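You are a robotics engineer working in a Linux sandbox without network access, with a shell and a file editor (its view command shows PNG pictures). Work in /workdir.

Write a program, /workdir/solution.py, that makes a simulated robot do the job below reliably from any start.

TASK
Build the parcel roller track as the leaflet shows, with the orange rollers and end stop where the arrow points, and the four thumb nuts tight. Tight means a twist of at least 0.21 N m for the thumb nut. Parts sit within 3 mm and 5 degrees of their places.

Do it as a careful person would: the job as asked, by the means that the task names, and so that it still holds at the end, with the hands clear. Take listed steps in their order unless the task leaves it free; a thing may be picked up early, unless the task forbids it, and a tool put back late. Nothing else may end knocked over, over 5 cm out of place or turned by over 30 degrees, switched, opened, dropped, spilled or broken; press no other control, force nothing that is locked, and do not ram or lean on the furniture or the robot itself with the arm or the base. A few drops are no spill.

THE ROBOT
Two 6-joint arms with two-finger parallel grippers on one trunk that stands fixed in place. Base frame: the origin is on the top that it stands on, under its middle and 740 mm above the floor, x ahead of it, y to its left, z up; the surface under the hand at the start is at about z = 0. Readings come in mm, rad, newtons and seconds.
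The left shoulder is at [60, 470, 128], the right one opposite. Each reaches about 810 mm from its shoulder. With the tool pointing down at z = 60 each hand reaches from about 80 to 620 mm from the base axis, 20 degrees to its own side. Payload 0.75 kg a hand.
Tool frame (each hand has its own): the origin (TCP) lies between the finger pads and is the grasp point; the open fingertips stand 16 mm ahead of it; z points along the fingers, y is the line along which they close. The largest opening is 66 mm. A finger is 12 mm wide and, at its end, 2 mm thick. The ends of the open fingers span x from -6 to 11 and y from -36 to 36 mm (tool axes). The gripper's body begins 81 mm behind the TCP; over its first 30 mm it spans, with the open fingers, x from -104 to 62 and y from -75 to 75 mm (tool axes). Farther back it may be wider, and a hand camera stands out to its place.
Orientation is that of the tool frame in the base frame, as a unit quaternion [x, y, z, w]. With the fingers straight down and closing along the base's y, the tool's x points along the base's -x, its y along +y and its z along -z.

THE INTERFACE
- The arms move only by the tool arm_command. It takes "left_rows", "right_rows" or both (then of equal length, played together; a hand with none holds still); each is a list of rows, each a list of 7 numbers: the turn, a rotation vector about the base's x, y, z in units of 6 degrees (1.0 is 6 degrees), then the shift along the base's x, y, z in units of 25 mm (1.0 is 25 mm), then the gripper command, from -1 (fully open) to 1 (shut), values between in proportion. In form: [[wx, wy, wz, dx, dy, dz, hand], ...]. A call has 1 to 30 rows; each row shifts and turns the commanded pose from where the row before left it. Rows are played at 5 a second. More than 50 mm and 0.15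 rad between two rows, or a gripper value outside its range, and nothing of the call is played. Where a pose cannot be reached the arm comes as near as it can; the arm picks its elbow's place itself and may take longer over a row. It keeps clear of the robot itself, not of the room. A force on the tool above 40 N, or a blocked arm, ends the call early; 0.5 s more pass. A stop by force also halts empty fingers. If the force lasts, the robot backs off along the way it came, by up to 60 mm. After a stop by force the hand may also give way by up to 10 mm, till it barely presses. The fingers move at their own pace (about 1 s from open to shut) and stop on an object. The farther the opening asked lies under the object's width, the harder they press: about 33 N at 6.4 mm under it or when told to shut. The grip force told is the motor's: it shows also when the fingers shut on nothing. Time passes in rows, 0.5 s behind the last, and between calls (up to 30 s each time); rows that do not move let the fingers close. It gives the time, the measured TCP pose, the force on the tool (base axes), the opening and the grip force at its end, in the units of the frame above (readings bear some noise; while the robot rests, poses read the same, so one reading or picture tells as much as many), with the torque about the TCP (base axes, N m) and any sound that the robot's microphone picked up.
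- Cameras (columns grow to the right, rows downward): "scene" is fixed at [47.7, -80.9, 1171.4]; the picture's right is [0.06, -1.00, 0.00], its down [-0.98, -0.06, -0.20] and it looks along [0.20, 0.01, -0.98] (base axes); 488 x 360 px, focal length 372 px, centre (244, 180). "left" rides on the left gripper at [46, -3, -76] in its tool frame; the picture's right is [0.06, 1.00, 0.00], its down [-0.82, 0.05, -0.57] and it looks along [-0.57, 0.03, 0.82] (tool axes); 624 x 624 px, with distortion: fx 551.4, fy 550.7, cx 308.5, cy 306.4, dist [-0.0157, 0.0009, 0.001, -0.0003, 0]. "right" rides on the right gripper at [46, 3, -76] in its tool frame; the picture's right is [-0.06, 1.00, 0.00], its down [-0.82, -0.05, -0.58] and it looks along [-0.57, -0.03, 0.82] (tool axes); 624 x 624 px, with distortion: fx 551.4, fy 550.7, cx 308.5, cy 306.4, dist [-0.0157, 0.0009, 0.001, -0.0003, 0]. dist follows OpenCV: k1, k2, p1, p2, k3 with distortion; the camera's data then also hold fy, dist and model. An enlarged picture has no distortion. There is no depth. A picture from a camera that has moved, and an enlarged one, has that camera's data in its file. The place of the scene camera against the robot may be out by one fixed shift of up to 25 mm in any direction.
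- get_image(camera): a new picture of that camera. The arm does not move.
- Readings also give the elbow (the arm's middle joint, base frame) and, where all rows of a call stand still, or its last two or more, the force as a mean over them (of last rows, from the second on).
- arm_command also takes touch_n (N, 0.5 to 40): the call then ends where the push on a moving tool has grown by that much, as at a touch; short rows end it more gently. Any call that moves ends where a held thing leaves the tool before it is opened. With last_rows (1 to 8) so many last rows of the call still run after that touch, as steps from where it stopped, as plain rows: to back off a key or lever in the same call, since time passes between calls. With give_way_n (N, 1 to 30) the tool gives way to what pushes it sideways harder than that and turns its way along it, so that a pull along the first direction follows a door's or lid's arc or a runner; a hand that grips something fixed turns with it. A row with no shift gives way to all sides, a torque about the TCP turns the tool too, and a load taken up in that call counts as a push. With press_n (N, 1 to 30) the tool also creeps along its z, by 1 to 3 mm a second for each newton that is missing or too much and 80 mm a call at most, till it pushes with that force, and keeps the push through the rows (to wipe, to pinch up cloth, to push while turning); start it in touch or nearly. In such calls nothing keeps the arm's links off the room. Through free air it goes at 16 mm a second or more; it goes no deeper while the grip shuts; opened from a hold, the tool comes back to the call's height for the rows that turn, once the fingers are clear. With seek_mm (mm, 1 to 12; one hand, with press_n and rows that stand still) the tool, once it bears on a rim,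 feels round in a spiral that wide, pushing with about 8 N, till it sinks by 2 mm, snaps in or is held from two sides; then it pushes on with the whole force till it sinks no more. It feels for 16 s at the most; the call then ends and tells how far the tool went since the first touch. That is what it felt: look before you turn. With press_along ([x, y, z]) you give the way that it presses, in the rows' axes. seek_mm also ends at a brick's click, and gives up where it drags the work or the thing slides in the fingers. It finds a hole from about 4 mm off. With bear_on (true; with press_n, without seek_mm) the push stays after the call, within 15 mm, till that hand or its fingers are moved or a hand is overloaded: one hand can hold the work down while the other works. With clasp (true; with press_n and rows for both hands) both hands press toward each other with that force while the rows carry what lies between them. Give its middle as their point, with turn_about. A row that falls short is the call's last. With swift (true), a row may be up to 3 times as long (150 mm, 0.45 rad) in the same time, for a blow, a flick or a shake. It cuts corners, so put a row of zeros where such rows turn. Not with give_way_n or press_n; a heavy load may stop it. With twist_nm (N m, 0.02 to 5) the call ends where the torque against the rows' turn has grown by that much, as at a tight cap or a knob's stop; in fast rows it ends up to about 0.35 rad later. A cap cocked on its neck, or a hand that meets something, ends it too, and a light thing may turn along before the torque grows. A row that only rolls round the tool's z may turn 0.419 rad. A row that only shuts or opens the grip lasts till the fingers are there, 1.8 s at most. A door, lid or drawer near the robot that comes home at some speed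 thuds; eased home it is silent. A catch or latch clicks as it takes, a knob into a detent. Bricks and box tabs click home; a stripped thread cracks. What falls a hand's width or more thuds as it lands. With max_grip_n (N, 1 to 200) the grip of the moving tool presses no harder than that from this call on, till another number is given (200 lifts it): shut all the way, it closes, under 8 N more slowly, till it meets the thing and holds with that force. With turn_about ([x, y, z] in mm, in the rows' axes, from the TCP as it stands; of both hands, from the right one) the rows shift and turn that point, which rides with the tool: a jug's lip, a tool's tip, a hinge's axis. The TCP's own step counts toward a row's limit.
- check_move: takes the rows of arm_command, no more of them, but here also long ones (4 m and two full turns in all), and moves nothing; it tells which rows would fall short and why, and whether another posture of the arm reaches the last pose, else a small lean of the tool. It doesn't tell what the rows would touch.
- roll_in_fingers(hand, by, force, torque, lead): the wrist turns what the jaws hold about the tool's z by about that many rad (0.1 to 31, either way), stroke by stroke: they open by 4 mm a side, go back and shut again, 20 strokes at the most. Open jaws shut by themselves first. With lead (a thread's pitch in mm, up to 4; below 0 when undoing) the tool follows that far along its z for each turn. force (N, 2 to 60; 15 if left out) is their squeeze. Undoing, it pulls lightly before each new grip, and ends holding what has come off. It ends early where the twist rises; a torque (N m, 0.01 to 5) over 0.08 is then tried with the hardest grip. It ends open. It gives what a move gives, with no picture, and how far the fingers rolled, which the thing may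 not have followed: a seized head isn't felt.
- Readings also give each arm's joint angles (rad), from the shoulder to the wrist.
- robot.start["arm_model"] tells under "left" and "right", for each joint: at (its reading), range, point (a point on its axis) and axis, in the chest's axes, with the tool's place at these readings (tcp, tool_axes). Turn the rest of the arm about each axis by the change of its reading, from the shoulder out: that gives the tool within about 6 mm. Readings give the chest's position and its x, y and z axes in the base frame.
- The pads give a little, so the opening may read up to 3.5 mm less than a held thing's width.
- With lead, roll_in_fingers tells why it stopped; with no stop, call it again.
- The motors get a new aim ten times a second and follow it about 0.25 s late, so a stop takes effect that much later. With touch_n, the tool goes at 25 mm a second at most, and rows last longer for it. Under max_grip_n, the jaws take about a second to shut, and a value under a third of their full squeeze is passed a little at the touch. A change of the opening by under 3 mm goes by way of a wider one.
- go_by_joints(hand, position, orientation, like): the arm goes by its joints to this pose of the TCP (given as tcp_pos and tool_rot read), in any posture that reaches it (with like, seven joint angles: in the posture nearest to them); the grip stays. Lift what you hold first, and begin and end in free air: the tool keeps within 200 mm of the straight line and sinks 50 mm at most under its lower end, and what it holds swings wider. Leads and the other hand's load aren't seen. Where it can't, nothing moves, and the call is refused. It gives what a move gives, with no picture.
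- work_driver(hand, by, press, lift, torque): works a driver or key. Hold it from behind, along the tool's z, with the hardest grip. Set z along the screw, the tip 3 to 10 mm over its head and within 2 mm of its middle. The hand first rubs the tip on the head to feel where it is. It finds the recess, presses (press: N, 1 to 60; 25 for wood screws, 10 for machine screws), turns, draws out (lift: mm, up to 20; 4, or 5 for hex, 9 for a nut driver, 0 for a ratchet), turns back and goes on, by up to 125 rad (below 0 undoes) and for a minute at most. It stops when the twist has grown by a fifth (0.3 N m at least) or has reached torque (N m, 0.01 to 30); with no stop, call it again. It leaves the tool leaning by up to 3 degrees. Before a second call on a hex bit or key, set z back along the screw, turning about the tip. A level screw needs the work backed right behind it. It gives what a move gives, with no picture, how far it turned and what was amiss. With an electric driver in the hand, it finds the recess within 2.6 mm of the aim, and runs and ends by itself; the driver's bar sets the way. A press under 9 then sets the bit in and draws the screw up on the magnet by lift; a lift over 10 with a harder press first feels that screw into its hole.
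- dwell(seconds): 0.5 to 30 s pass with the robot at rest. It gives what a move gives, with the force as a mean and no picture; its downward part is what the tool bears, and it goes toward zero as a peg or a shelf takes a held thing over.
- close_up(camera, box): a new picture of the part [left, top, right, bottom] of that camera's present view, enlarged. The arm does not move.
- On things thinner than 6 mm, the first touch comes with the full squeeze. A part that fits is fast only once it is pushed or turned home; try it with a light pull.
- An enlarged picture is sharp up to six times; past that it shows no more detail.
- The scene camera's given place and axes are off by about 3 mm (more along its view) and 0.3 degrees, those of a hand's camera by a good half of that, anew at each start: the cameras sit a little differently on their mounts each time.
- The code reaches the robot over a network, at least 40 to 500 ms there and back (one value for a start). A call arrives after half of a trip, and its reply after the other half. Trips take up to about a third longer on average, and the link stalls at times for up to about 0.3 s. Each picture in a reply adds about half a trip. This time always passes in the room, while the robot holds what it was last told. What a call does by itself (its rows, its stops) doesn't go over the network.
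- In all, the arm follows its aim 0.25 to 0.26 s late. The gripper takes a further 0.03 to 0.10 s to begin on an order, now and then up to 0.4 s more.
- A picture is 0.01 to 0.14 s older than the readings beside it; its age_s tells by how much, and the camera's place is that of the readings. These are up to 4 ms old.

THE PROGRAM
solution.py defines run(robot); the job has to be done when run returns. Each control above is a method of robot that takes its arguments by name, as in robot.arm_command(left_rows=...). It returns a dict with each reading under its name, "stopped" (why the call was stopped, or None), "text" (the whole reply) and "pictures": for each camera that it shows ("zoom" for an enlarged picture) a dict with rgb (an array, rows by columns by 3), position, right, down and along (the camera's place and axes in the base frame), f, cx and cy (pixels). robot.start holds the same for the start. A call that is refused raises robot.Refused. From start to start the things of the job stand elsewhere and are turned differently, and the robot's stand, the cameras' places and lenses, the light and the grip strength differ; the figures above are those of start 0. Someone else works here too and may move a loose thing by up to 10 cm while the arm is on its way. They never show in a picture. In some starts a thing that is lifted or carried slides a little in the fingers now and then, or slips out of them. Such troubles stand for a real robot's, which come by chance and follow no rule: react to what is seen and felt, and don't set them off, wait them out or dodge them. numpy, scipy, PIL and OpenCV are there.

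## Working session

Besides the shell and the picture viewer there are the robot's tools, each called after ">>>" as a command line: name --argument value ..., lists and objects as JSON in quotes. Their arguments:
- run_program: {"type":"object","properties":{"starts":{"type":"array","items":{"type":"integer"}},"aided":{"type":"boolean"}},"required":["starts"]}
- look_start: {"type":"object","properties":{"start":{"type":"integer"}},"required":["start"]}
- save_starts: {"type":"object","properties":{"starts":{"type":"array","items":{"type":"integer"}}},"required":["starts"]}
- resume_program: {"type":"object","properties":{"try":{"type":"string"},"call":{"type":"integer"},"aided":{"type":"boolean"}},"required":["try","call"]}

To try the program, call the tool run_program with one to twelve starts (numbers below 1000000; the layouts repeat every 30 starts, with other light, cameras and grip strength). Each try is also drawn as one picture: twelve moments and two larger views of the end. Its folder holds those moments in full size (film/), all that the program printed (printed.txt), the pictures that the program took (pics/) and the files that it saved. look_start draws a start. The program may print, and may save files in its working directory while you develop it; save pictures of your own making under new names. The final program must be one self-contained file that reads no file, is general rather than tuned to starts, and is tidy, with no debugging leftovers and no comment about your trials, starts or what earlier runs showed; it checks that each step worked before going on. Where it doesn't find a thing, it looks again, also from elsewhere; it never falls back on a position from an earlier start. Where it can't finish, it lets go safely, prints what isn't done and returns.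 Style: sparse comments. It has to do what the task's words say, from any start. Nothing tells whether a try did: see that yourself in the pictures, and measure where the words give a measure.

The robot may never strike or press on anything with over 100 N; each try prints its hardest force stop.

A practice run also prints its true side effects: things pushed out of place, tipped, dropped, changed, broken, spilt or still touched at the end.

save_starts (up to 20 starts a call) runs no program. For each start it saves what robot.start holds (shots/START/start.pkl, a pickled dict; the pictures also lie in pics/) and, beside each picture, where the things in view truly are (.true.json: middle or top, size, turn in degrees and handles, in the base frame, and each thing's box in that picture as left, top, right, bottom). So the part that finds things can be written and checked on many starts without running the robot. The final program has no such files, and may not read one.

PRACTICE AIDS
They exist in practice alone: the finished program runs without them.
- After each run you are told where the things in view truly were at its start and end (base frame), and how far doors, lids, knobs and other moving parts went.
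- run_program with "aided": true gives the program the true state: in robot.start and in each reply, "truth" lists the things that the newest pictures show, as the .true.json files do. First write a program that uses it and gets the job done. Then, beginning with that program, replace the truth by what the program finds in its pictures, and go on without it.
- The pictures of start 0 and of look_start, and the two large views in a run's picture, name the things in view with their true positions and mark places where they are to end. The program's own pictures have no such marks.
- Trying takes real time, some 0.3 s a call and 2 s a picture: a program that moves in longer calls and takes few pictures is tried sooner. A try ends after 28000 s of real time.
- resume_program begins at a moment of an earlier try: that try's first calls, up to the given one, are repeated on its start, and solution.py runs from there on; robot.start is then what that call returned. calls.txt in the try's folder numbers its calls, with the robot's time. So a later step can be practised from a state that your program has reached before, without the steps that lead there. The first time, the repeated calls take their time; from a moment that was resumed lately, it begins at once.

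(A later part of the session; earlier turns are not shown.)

```bash
cd /workdir; sed -n 301,660p src/i_job.py; cat dev/hook.py; cat dev/mk.sh dev/b.sh
```

```text
            built += [result[p] for p in world.built() if p in result]
        if len(views) > 1 and sum(n * (s - .3) for n, s in built) < 0:
            self.bed_astray = True
            raise Trouble('the track bed is not where it was')
        if world.track(views, part) < .3:
            raise Trouble('the %s is not to be seen in the fingers' % NAMES[part.kind])

    def seat(self, move):
        """Where the part belongs on the bed; a roller goes by the rails as they lie."""
        if move.part.kind not in ROLLERS:
            return move.end
        x = move.goal[0, 3]
        a, b = sorted((apply(p.T, [x * np.sign(p.T[0, 0]), 0, 0]) for p in self.world.of('rail')), key=lambda X: X[1])
        return flat(*(a + b)[:2] / 2, 0, np.arctan2(a[0] - b[0], b[1] - a[1])) @ shift(-x) @ move.end

    def target(self, z):
        """The tool pose that holds the part right over its place, at height z."""
        world, move = self.world, self.move
        return world.where(world.bed) @ shift(z=z - move.end[2, 3]) @ self.seat(move) @ inv(move.part.T)

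    def heights(self):
        """How high the two ends of the held part are."""
        part = self.move.part
        return apply(self.world.where(part), key_points(part.kind)[:2])[:, 2]

    def watch(self, touched=False):
        arm, part = self.move.arm, self.move.part
        if touched:
            self.world.blur(self.world.bed, doubt(.7, 0, 0, .003))
        X = np.vstack([key_points(part.kind) + d for d in 45 * np.r_[np.eye(3), -np.eye(3)]])
        self.follow(self.look_together(arm, apply(self.world.where(part), X)), part)

    def enter(self, arm, part):
        """Brings the held part onto the studs or into the notches."""
        entry = entry_height(part.kind)

        def settle(z, tolerance, tries=8, aside=np.eye(4)):
            self.settle(arm, aside @ self.target(entry + z), apply(part.T, key_points(part.kind)), tolerance, tries)

        self.site = self.target(self.move.end[2, 3])
        above = arm.solve(self.target(entry + HOVER))
        self.clear_for(arm, np.array([above, arm.solve(self.site)]), part.shape.size)
        self.travel(arm, above)
        self.glide(arm, self.target(entry + HOVER - 6))
        self.post_watcher(arm, part)
        for aside in [shift(*d) for d in (1.6 * DITHER[:5] if part.kind == 'nut' else .8 * DITHER)]:
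            self.world.jostle()
            settle(9, 1.5)
            for _ in range(4):
                self.watch()
                if self.miss(arm, self.target(self.heights().mean()), apply(part.T, key_points(part.kind))) < 2.5:
                    break
                settle(8, 1.)
            if (self.move.grasp.T @ part.T)[2, 2] < np.cos((7 if part.kind == 'nut' else 14) * DEG):
                raise Trouble('the %s is askew in the fingers' % NAMES[part.kind])
            settle(5.5, 1.2, 3, aside)
            settle(2.5, .7, 7, aside)
            if part.kind == 'nut':
                if self.start_thread(arm):
                    return
            else:
                self.glide(arm, aside @ self.target(entry - 7), 3, touching=True)
                self.watch(touched=True)
                if self.heights().max() < entry - 3.5 and np.ptp(self.heights()) < 4.5:
                    return
            self.rise(arm, entry + 12 - self.heights().min())
        raise Trouble('the %s does not go in' % NAMES[part.kind])

    def pass_step(self, arm, part):
        """Lowers the held part over the step of the studs; where it catches, it is stirred round."""
        for radius in 0, 1.3, 2, 1.6, 2.6:
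            self.glide(arm, self.target(STUD_STEP + 2.5), 3, touching=True)
            if radius:
                self.stir(arm, self.target(STUD_STEP - 5), radius)
            else:
                self.glide(arm, self.target(STUD_STEP - 5), 2, touching=True)
            self.watch(touched=True)
            if self.heights().max() < STUD_STEP - 1.3:
                return
        raise Trouble('the %s does not go down' % NAMES[part.kind])

    def lower(self, arm, part):
        bottom = self.move.end[2, 3]
        for _ in range(3):
            z = self.heights().mean()
            for z in [*np.linspace(z, bottom + 3, max(0, int((z - bottom + 5) / 9)) + 1)[1:], bottom + .3, bottom - .3, bottom - 1.5]:
                if self.heights().mean() < bottom + 1.2:
                    return
                self.glide(arm, self.target(z), 5, touching=True)
                if self.heights().mean() > z + 6:
                    break
            if self.heights().mean() < bottom + 1.2:
                return
            self.rise(arm, 2)
            self.watch(touched=True)
        raise Trouble('the %s does not go down' % NAMES[part.kind])

    def release(self, arm, holder, T):
        part = arm.held
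        self.grip(arm, self.move.grasp.width + PLACE_GAP)
        self.world.put(part, T, holder, doubt(1, .5, .5 / part.shape.size, 1 / part.shape.size))
        arm.held = None

    def place(self, move):
        world, arm, part = self.world, move.arm, move.part
        if arm.held:
            self.enter(arm, part)
            if part.kind not in ROLLERS + ('nut',):
                self.pass_step(arm, part)
            if part.kind != 'nut':
                self.lower(arm, part)
            self.leave(move)
        if part.kind == 'nut':
            self.fasten(move)
        self.rise(arm, max(entry_height(part.kind) + HOVER - 5 - part.seat[2, 3], 30))
        self.grip(arm, 66)
        self.confirm(arm, part)
        part.goal, self.move, self.site = move.goal, None, None

    def leave(self, move):
        """Lets go of a part in its place; a nut is still at the top of its thread."""
        world, part = self.world, move.part
        part.seat = self.seat(move)
        z = np.clip(world.where(part)[2, 3], STUD_TOP - 3.5, STUD_TOP - 2) if part.kind == 'nut' else part.seat[2, 3]
        self.release(move.arm, world.bed, shift(z=z - part.seat[2, 3]) @ world.where(world.bed) @ part.seat)

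    def confirm(self, arm, part):
        """Looks whether a part that was just let go sits in its place."""
        world = self.world
        world.jostle()
        for distances in None, (230, 280), (330, 380):
            if distances:
                self.aim_at(world.where(part)[:3, 3], distances, arm)
            if part.kind == 'nut':
                world.blur(part, doubt(0, 1.5, 0, 0))
            if self.review(self.look(arm), part):
                break
        else:
            part.lost = part.kind != 'nut'
            raise Trouble('the %s is not to be seen in its place' % NAMES[part.kind])
        if part.off_seat() > 2.8:
            raise Trouble('the %s does not sit in its place' % NAMES[part.kind])

    def set_down(self, move):
        """Lays the held part on the table."""
        world, arm, part = self.world, move.arm, move.part
        T = self.site = move.end @ move.grasp.T
        above = arm.solve(arm.within_reach(shift(z=LIFT) @ T))
        self.clear_for(arm, above[None], part.shape.size)
        self.travel(arm, above)
        self.glide(arm, shift(z=33) @ T)
        world.track([self.look(arm)], part)
        slid = apply(T @ part.T, part.shape.middle) - apply(move.end, part.shape.middle)
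        T = shift(-slid[0], -slid[1], max(-slid[2], -1)) @ T
        for z in 12, 4:
            self.glide(arm, shift(z=z) @ T, 6, touching=True)
        for z in 0, -1, -2:
            if arm.tool()[2, 3] > T[2, 3] + .7:
                self.glide(arm, shift(z=z) @ T, 4, touching=True)
        self.release(arm, None, move.end)
        world.lay(part, move.end)
        self.move = self.site = None
        self.rise(arm, 0, LIFT - 8)
        self.grip(arm, 66)
        if part.askew and part.kind in BEAMS or not self.review(self.look(arm), part):
            world.lose(part)

    # ------------------------------------------------------------ the nuts

    def start_thread(self, arm):
        """Sets the held nut on the stud and turns it; tells whether it then holds against a light pull."""
        self.send(arm, np.zeros((8, 6)), press_n=3)
        nut = pose(R=arm.drive.command[:3, :3]) @ arm.held.T
        self.send(arm, [np.r_[-nut[:3, 2] * .13 / (6 * DEG), 0, 0, 0]] * 16, press_n=3, turn_about=nut[:3, 3].tolist())
        z = self.world.where(arm.held)[2, 3]
        self.send(arm, np.zeros((7, 6)), press_n=4, press_along=nut[:3, 2].tolist())
        return self.world.where(arm.held)[2, 3] < min(z + 2.5, STUD_TOP + .5)

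    def fasten(self, move):
        """Runs a started nut down, stroke by stroke, and tightens it."""
        world, arm, nut = self.world, move.arm, move.part
        wide = move.grasp.width + 10

        def posture(height, roll=None):
            a = arm.solve(world.where(world.bed) @ shift(z=height) @ nut.seat @ move.grasp.T)
            return a if roll is None else np.r_[a[:5], roll]

        rolls = np.arange(*arm.limits[:, 5], .1)
        fingers, rest = Space(world, arm, nut).clearance(np.array([posture(0, r) for r in rolls]), wide)
        blocked, middle = rolls[(fingers < .5) | (rest < 6)], posture(0)[5] + 1.2
        first = max(blocked[blocked < middle - 1], default=rolls[0]) + .15
        last = min(blocked[blocked > middle + 1], default=rolls[-1]) - .15
        seated, axis = False, np.array([[0, 0, 12.]])
        if norm((arm.tool() - world.where(nut))[:2, 3]) > 8:
            self.clear_for(arm, posture(35)[None])
            self.travel(arm, posture(35))
        for _ in range(30):
            height = max(0, (nut.T - nut.seat)[2, 3])
            self.grip(arm, wide)
            self.glide(arm, arm.tool(posture(height + 18, arm.a[5])))
            self.roll(arm, first - arm.a[5])
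            self.settle(arm, arm.tool(posture(height + 13, first)), axis, 1.8, 4)
            self.settle(arm, arm.tool(posture(height, first)), axis, .8, 5)
            if seated and self.tighten(arm, last - first):
                nut.T = shift(z=-min(height, 1)) @ nut.T
                self.grip(arm, wide)
                return
            if not seated:
                self.grip(arm, move.grasp.width - 3)
                stopped = self.roll(arm, last - first, twist_nm=.1)
            if arm.width < move.grasp.width - 5:
                nut.lost = True
                raise Trouble('the nut is not on its stud')
            drop = PITCH * (arm.a[5] - first) / (2 * PI)
            nut.T = shift(z=-min(drop, height)) @ nut.T
            seated = not seated and stopped or height - drop < -.3
        raise Trouble('a nut does not get tight')

    def tighten(self, arm, room):
        """Turns the nut slowly with the hardest grip; tells whether the twist got high enough."""
        self.grip(arm, 0)
        if not self.roll(arm, min(room - .4, 1.5), .025, twist_nm=.2):
            return False
        twists = []
        while len(twists) < 12 and max(twists, default=0) < FIRM:
            self.roll(arm, .02)
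            twists.append(arm.twist)
        return max(twists) > TIGHT + .08

    # ------------------------------------------------------------ the order of work

    def free_hands(self):
        """After a mishap: notes what the hands still hold, and lifts them clear."""
        move = self.move
        for arm in self.arms:
            part = arm.held
            if part and arm.width < move.grasp.width - 6:
                self.site = None
                if part.kind == 'nut' and move.goal is not None and norm((arm.tool() - self.target(STUD_TOP))[:3, 3]) < 5:
                    self.leave(move)
                else:
                    self.abandon(arm)
            if not arm.held and arm.squeeze > -.9:
                self.grip(arm, min(arm.width + 10, 66) if arm.width > 5 else 20)
                self.rise(arm, 0, 35, 7, touching=True)
            self.withdraw(arm)
            if not arm.held:
                self.grip(arm, 66)

    def recover(self):
        """Chooses how to go on: with the same move, with a fresh grasp, or by looking for the part."""
        self.free_hands()
        if self.site is not None:
            self.world.shunned.append(self.site)
        move, self.site = self.move, None
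        if move and move.arm.held:
            self.failures += not self.bed_astray
            if self.failures > (move.goal is not None and move.part.kind != 'nut'):
                self.move = Planner(self.world, move.part.kind, move).instead(move, self.open_goals(move.part.kind)) or move
                move.part.upset()
        elif move and not (move.part.kind == 'nut' and move.part.holder is self.world.bed and not move.part.lost):
            self.move = None

    def step(self, kind):
        if self.bed_astray:
            self.relocate()
        if self.move is None:
            self.search(kind)
            goals = self.open_goals(kind)
            if not goals:
                return
            try:
                move = Planner(self.world, kind).next_move(goals)
            except Trouble:
                for part in self.world.of(kind):
                    if part.goal is None:
                        self.verify(part)
                raise
            self.pick(move)
        while self.move.after:
            self.hand_over(self.move)
        if self.move.goal is None:
            self.set_down(self.move)
        else:
            self.place(self.move)

    def open_goals(self, kind):
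        return [g for g in GOALS[kind] if not any(p.goal is g for p in self.world.of(kind))]

    def build(self):
        for kind in GOALS:
            steps, upset = 0, False
            while self.open_goals(kind):
                steps += 1
                if steps > 10 + 4 * COUNT[kind]:
                    raise Trouble('the %ss do not get into place' % NAMES[kind])
                try:
                    if upset:
                        self.recover()
                    upset = False
                    self.step(kind)
                except Trouble as trouble:
                    upset = True
                    print('Trying again:', trouble)

    def put_back(self):
        self.free_hands()
        if self.move and self.move.arm.held:
            self.move = Planner(self.world, self.move.part.kind, self.move).instead(self.move, []) or self.move
            if self.move.goal is None and not self.move.after:
                self.set_down(self.move)

    def let_go(self):
        """Lowers what a hand still holds until it rests on something."""
        for arm in self.arms:
            if arm.held:
                self.send(arm, [[0, 0, 0, 0, 0, -.1]] * max(1, int(self.world.lowest(arm.held) / 2.5)), touch_n=10)
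                self.abandon(arm)
                self.withdraw(arm)

    def inspect(self):
        """Looks at the track from one side after another, until each of its parts has been seen in its place."""
        world, views = self.world, []
        unseen = world.built()[1:]
        while unseen and len(views) < 5:
            views.append(self.look_at(world.where(world.bed)[:3, 3], (300, 360, 420), views))
            world.jostle()
            result = world.observe(views[-1])
            unseen = [p for p in unseen if result.get(p, (0, 0))[1] < .2 or p.off_seat() > 3]
        for part in unseen:
            part.goal = None

    def finish(self):
        """Puts down what is still held, looks the work over and clears the hands away; gives the parts not in place."""
        for action in self.put_back, self.let_go, self.inspect, self.park:
            try:
                action()
            except Trouble as trouble:
                print('While clearing away:', trouble)
        return [NAMES[p.kind] for p in self.world.parts[1:] if p.goal is None]


def run(robot):
    job = Job(robot)
    try:
        job.survey()
        job.build()
    except Trouble as trouble:
        print('Giving up:', trouble)
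    left = job.finish()
    print('Not done: ' + ', '.join(left) if left else 'Done: the track is built and its nuts are tight.')


# ---- development wrapper
import pickle, sys, time, traceback
np.set_printoptions(precision=2, suppress=True, linewidth=220)
import builtins, resource
def print(*a, **k):
    t = ' '.join(map(str, a))
    if JOB is None or __name__ == '__main__': return builtins.print(t)
    with open('log.txt', 'a') as f: f.write(t + '\n')
    if t.startswith(('END', 'Traceback', 'Not', 'Done', 'Giving')): builtins.print(t[-300:])
class Proxy:
    def __init__(s, robot, n=0): s.r, s.n, s.start, s.t = robot, n, robot.start, 0; s.Refused = robot.Refused
    def __getattr__(s, name):
        f = getattr(s.r, name)
        def g(**kw):
            r = f(**kw); s.n += 1; s.t = r.get('time', s.t); s.last = r
            if r.get('stopped') or name not in ('arm_command', 'get_image', 'close_up'): print('   [%d] %s stopped=%s | %s' % (s.n, name, str(r.get('stopped')).split(';')[0], r['text'][:400].replace('\n', ' ; ') if name != 'arm_command' else ''))
            elif name == 'arm_command' and any(w in r['text'] for w in ('short', 'near', 'reach')): print('   [%d] text %s' % (s.n, r['text'][:300].replace('\n', ' ; ')))
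            return r
        return g
def _draw(v):
    im = np.ascontiguousarray(v.rgb[:, :, ::-1]).copy()
    if hasattr(v, 'fit'):
        S, U, r, fit = v.fit
        for u, a, b in zip(U, r, fit): cv2.circle(im, tuple(np.round(u * 16).astype(int)), 12, (0, 0, 255) if b == 0 else (0, 255, 0) if abs(a) < 1.2 else (255, 0, 255), -1, cv2.LINE_AA, 4)
    return im
JOB = None; LOG = []
def _wrap(cls, name, after=None, before=None):
    f = getattr(cls, name)
    def g(s, *a, **k):
        if before: before(s, *a, **k)
        r = f(s, *a, **k)
        if after: after(s, r, *a, **k)
        return r
    setattr(cls, name, g)
def _follow(s, r, views, part):
    for v in views: _obs(s.world, s.world.observe(v, learn=False), v)
def _obs(s, r, view, only=None, limit=6., learn=True):
    if only is None and learn and JOB is not None:
        n = getattr(view, 'n', 0); cv2.imwrite('v%04d_%s.jpg' % (n, view.camera[0]), _draw(view))
        mv = getattr(JOB, 'last_move', None); part = mv.part if mv else None
        txt = ''
        if part in r:
            txt = '%s %d:%.2f' % (part.kind, *r[part])
            if isinstance(part.holder, Arm):
                D = inv(adjoint(s.where(part))) @ (s.frame(part)[1] - s.frame(s.bed)[1]); C = D @ s.P @ D.T
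                txt += ' slid%s sd%s' % (log6(mv.grasp.T @ part.T) * [1, 1, 1, 57.3, 57.3, 57.3], np.sqrt(np.diag(C)) * [1, 1, 1, 57.3, 57.3, 57.3])
            elif part.holder is s.bed and mv.goal is not None: txt += ' off%s' % (log6(inv(mv.end) @ part.T) * [1, 1, 1, 57.3, 57.3, 57.3])
        print('   v%d %s sh%.2f bed(%.1f %.1f %.2f) %s low:%s' % (n, view.camera[0], mean_share(r), *s.bed.T[:2, 3], yaw_of(s.bed.T) / DEG, txt, ' '.join('%s%.2f' % (p.kind[:3], q) for p, (m, q) in r.items() if q < .5 and m > 20)))
def _shot(s, v, *a): v.n = s.robot.n
def _glide(s, r, arm, T, speed=0, **k):
    e = log6(inv(T) @ arm.tool()); R = T[:3, :3]
    if VERBOSE: print('      g%d z%.1f e%s r%s f%s' % (s.robot.n, T[2, 3], R @ e[:3], R @ e[3:] * 57.3, arm.force.round(0)))
def _play(s, r, arm, path, touching=False): LOG.append((s.robot.n, s.robot.t, arm.name, path[-1], arm.a, arm.angles(arm.drive.command), np.r_[arm.drive.offset, arm.drive.scale], arm.force))
def _read(s, r, reply): s.force = np.array(reply[s.name + '_force'])
_wrap(Arm, 'read', _read)
def _keep(s, tag):
    robot = s.robot; s.robot = None
    try: pickle.dump((s, robot.n), open('state_%04d_%s.pkl' % (robot.n, tag), 'wb'))
    except Exception as e: print('no state', e)
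    s.robot = robot
def _step(s, kind): _keep(s, kind); print('== %s call %d t %.0f lost %s' % (kind, s.robot.n, s.robot.t, [p.kind for p in s.world.parts if p.lost]))
def _tell(m):
    t = '%s x%d face%.0f tilt%.0f' % (m.arm.name, m.grasp.T[0, 3], np.arctan2(m.grasp.T[1, 2], -m.grasp.T[2, 2]) / DEG, np.arccos(-(m.end @ m.grasp.T)[2, 2]) / DEG)
    return t + (' goal %s' % m.end[:3, 3].round() if m.goal is not None else ' handover(%d) > ' % m.end[0, 3] + _tell(m.after) if m.after else ' relay(%d,%d)' % tuple(m.end[:2, 3]))
def _pick(s, m): s.last_move = m; print('  pick %s at %s cost %.1f: %s' % (m.part.kind, s.world.where(m.part)[:3, 3].round(), m.cost, _tell(m)))
_wrap(Planner, 'instead', after=lambda s, r, *a: print('  instead', r and _tell(r)))
_wrap(Silhouettes, 'slide', after=lambda s, r, m, a, step=2., th=0: step == 2 and print('   slide %.0f %.2f' % r))
_wrap(Silhouettes, 'line', after=lambda s, r, near: print('   line', None if r is None else (r[:3, 3].round(), r[:3, 0].round(2))))
_wrap(Job, 'take', after=lambda s, r, m: print('   width %.2f' % m.arm.width))
_wrap(World, 'observe', _obs); _wrap(Job, 'follow', _follow); _wrap(Rig, 'stir', lambda s, r, arm, T, radius: (print('   stir', radius), _glide(s, r, arm, T))); _wrap(Rig, 'shoot', _shot); _wrap(Rig, 'overview', _shot); _wrap(Rig, 'glide', _glide); _wrap(Rig, 'rise', lambda s, r, arm, *a, **k: print('      rise%d z%.1f f%s' % (s.robot.n, arm.tool()[2, 3], arm.force.round(0)))); _wrap(Rig, 'play', _play)
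_wrap(Job, 'step', before=_step); _wrap(Job, 'take', before=_pick); _wrap(Job, 'start_thread', after=lambda s, r, arm: print('   thread', r, 'z %.1f' % s.world.where(arm.held)[2, 3], arm.force))
_wrap(Job, 'tighten', after=lambda s, r, arm, room: print('   tighten', r, 'twist %.2f room %.1f h %.1f' % (arm.twist, room, s.move.part.T[2, 3])))
import types
_m = sys.modules.get(__name__)
if __name__ != '__main__':
    _m = types.ModuleType('sol'); sys.modules['sol'] = _m
    for _k, _v in list(globals().items()):
        if isinstance(_v, type) and _v.__module__ == __name__: _v.__module__ = 'sol'; setattr(_m, _k, _v)
def load(path):
    class U(pickle.Unpickler):
        def find_class(s, mod, name): return type('Old', (), {}) if name == 'Move' and '/030_' in path else globals()[name] if name in ('Job', 'World', 'Arm', 'Part', 'Shape', 'View', 'Move', 'Drive', 'Grasp') else super().find_class(mod, name)
    job, n = U(open(path, 'rb')).load()
    if '/030_' in path: job.move = job.last_move = None
    job.world.__dict__.setdefault('shunned', []); job.__dict__.setdefault('site', None); job.__dict__.setdefault('failures', 0)
    for p in job.world.parts:
        p.shape = SHAPES[p.kind]
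        p.__dict__.setdefault('askew', False)
        if p.goal is not None: p.goal = min(GOALS[p.kind], key=lambda g: abs(g - p.goal).sum())
    if job.move and job.move.goal is not None: job.move = job.move._replace(goal=min(GOALS[job.move.part.kind], key=lambda g: abs(g - job.move.goal).sum()))
    return job, n
_run, _Job = run, Job.__init__
def _init(s, robot):
    global JOB
    _Job(s, robot); JOB = s
Job.__init__ = _init
def run(robot):
    global JOB
    t0 = time.process_time()
    try:
        if RESUME:
            JOB, n = load(RESUME); JOB.robot = Proxy(robot, n)
            EXPERIMENT(JOB)
        else:
            _run(Proxy(robot))
    except BaseException:
        print('Traceback', traceback.format_exc()[-1200:])
    print('END call', JOB.robot.n, 't', JOB.robot.t, 'cpu %.0f' % (time.process_time() - t0), 'MB', resource.getrusage(0).ru_maxrss // 1000); _keep(JOB, 'end'); pickle.dump(LOG, open('moves.pkl', 'wb'))
def _snap(s, view, only=None, limit=6., learn=True):
    if (only is None or len(only) > 1) and learn and JOB is not None and __name__ != '__main__' and not getattr(view, 'snapped', 0):
        view.snapped = 1; os.makedirs('snap', exist_ok=True); mv = getattr(JOB, 'last_move', None)
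        d = {k: v for k, v in view.__dict__.items() if k not in ('rgb', 'image', 'fit')}
        ref = lambda h: None if h is None else h.name if isinstance(h, Arm) else 'bed'
        pickle.dump(dict(view=d, jpg=cv2.imencode('.jpg', view.rgb, [1, 97, cv2.IMWRITE_JPEG_SAMPLING_FACTOR, cv2.IMWRITE_JPEG_SAMPLING_FACTOR_444])[1], white=s.whites[view.camera], P=s.P.astype(np.float32), scene=s.scene,
            arms=[(a.x, a.a, a.width) for a in s.arms.values()], parts=[(p.T, ref(p.holder), p.lost, p.racked, p.rack, p.goal, p.seat, p.found) for p in s.parts],
            part=s.parts.index(mv.part) if mv else None, grasp=mv.grasp.T if mv else None), open('snap/%04d.pkl' % getattr(view, 'n', 0), 'wb'))
_wrap(World, 'observe', before=_snap)
_wrap(World, 'acquire', after=lambda s, r, views, part, *a: JOB is not None and print('   acquire', part.kind, r, s.where(part)[:3, 3].round()))
def snap(world, path):
    d = pickle.load(open(path, 'rb')); v = View.__new__(View); v.__dict__.update(d['view']); v.rgb = cv2.imdecode(d['jpg'], 1); v.image = (v.rgb / d['white']).astype(np.float32)
    world.P, world.scene = d['P'].astype(float), d['scene']
    for a, q in zip(world.arms.values(), d['arms']): a.x, a.a, a.width = q
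    for p, q in zip(world.parts, d['parts']):
        p.T, h, p.lost, p.racked, p.rack, p.goal, p.seat, p.found = q; p.holder = world.bed if h == 'bed' else world.arms.get(h); p.shape = SHAPES[p.kind]
    return v, None if d['part'] is None else world.parts[d['part']], d['grasp']
def _pressed(s, r, arm, rows, **k):
    if list(k) == ['press_n'] and arm.held:
        W = s.world; d = W.where(arm.held)[:3, 3] - (W.where(W.bed) @ s.move.goal)[:3, 3]; T = arm.tool(); w = unit((T - s.eye(W.other(arm)))[:2, 3])
        print('   pressed z %.1f tool %.2f %.2f watcher %.2f %.2f' % (W.where(arm.held)[2, 3], *(d * [1, 1, 0] @ T[:3, :2]), d[:2] @ w, d[1] * w[0] - d[0] * w[1]))
_wrap(Rig, 'send', _pressed)
#!/bin/bash
# usage: mk.sh [extra python file]
cd /workdir; cat src/*.py > solution.py
printf '\nVERBOSE = True\nRESUME = None\nEXPERIMENT = lambda job: job.build()\n' >> solution.py
cat dev/hook.py >> solution.py
[ -n "$1" ] && cat "$1" >> solution.py
python3 -c "import ast;ast.parse(open('/workdir/solution.py').read())"
#!/bin/bash
# usage: b.sh NNN -> troubles in each start
for d in /workdir/runs/$1_*; do echo "## $(basename $d) $(grep -E '^==' $d/log.txt | tail -1)"; grep -nE "^(Try|   \[|\S*Error|\S*Trouble|Not|Giv|While)|relay|handover" $d/log.txt | grep -v "torque grew" | cut -c1-${2:-130} | awk '{k=$0; sub(/^[0-9]+:/,"",k); if (k!=last) print; last=k}' | head -${3:-14}; done
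```

```bash
cd /workdir; cp -r src src_039; dev/mk.sh; tail -5 solution.py | cut -c1-150; python3 dev/names.py | grep -v "unused local"
```

```text
def _pressed(s, r, arm, rows, **k):
    if list(k) == ['press_n'] and arm.held:
        W = s.world; d = W.where(arm.held)[:3, 3] - (W.where(W.bed) @ s.move.goal)[:3, 3]; T = arm.tool(); w = unit((T - s.eye(W.other(arm)))[:2, 3])
        print('   pressed z %.1f tool %.2f %.2f watcher %.2f %.2f' % (W.where(arm.held)[2, 3], *(d * [1, 1, 0] @ T[:3, :2]), d[:2] @ w, d[1] * w[0] - 
_wrap(Rig, 'send', _pressed)
unused globals {'run', 'finger_shape', 'TABLE'}
stored, never read {'fit'}
longest line 145
```

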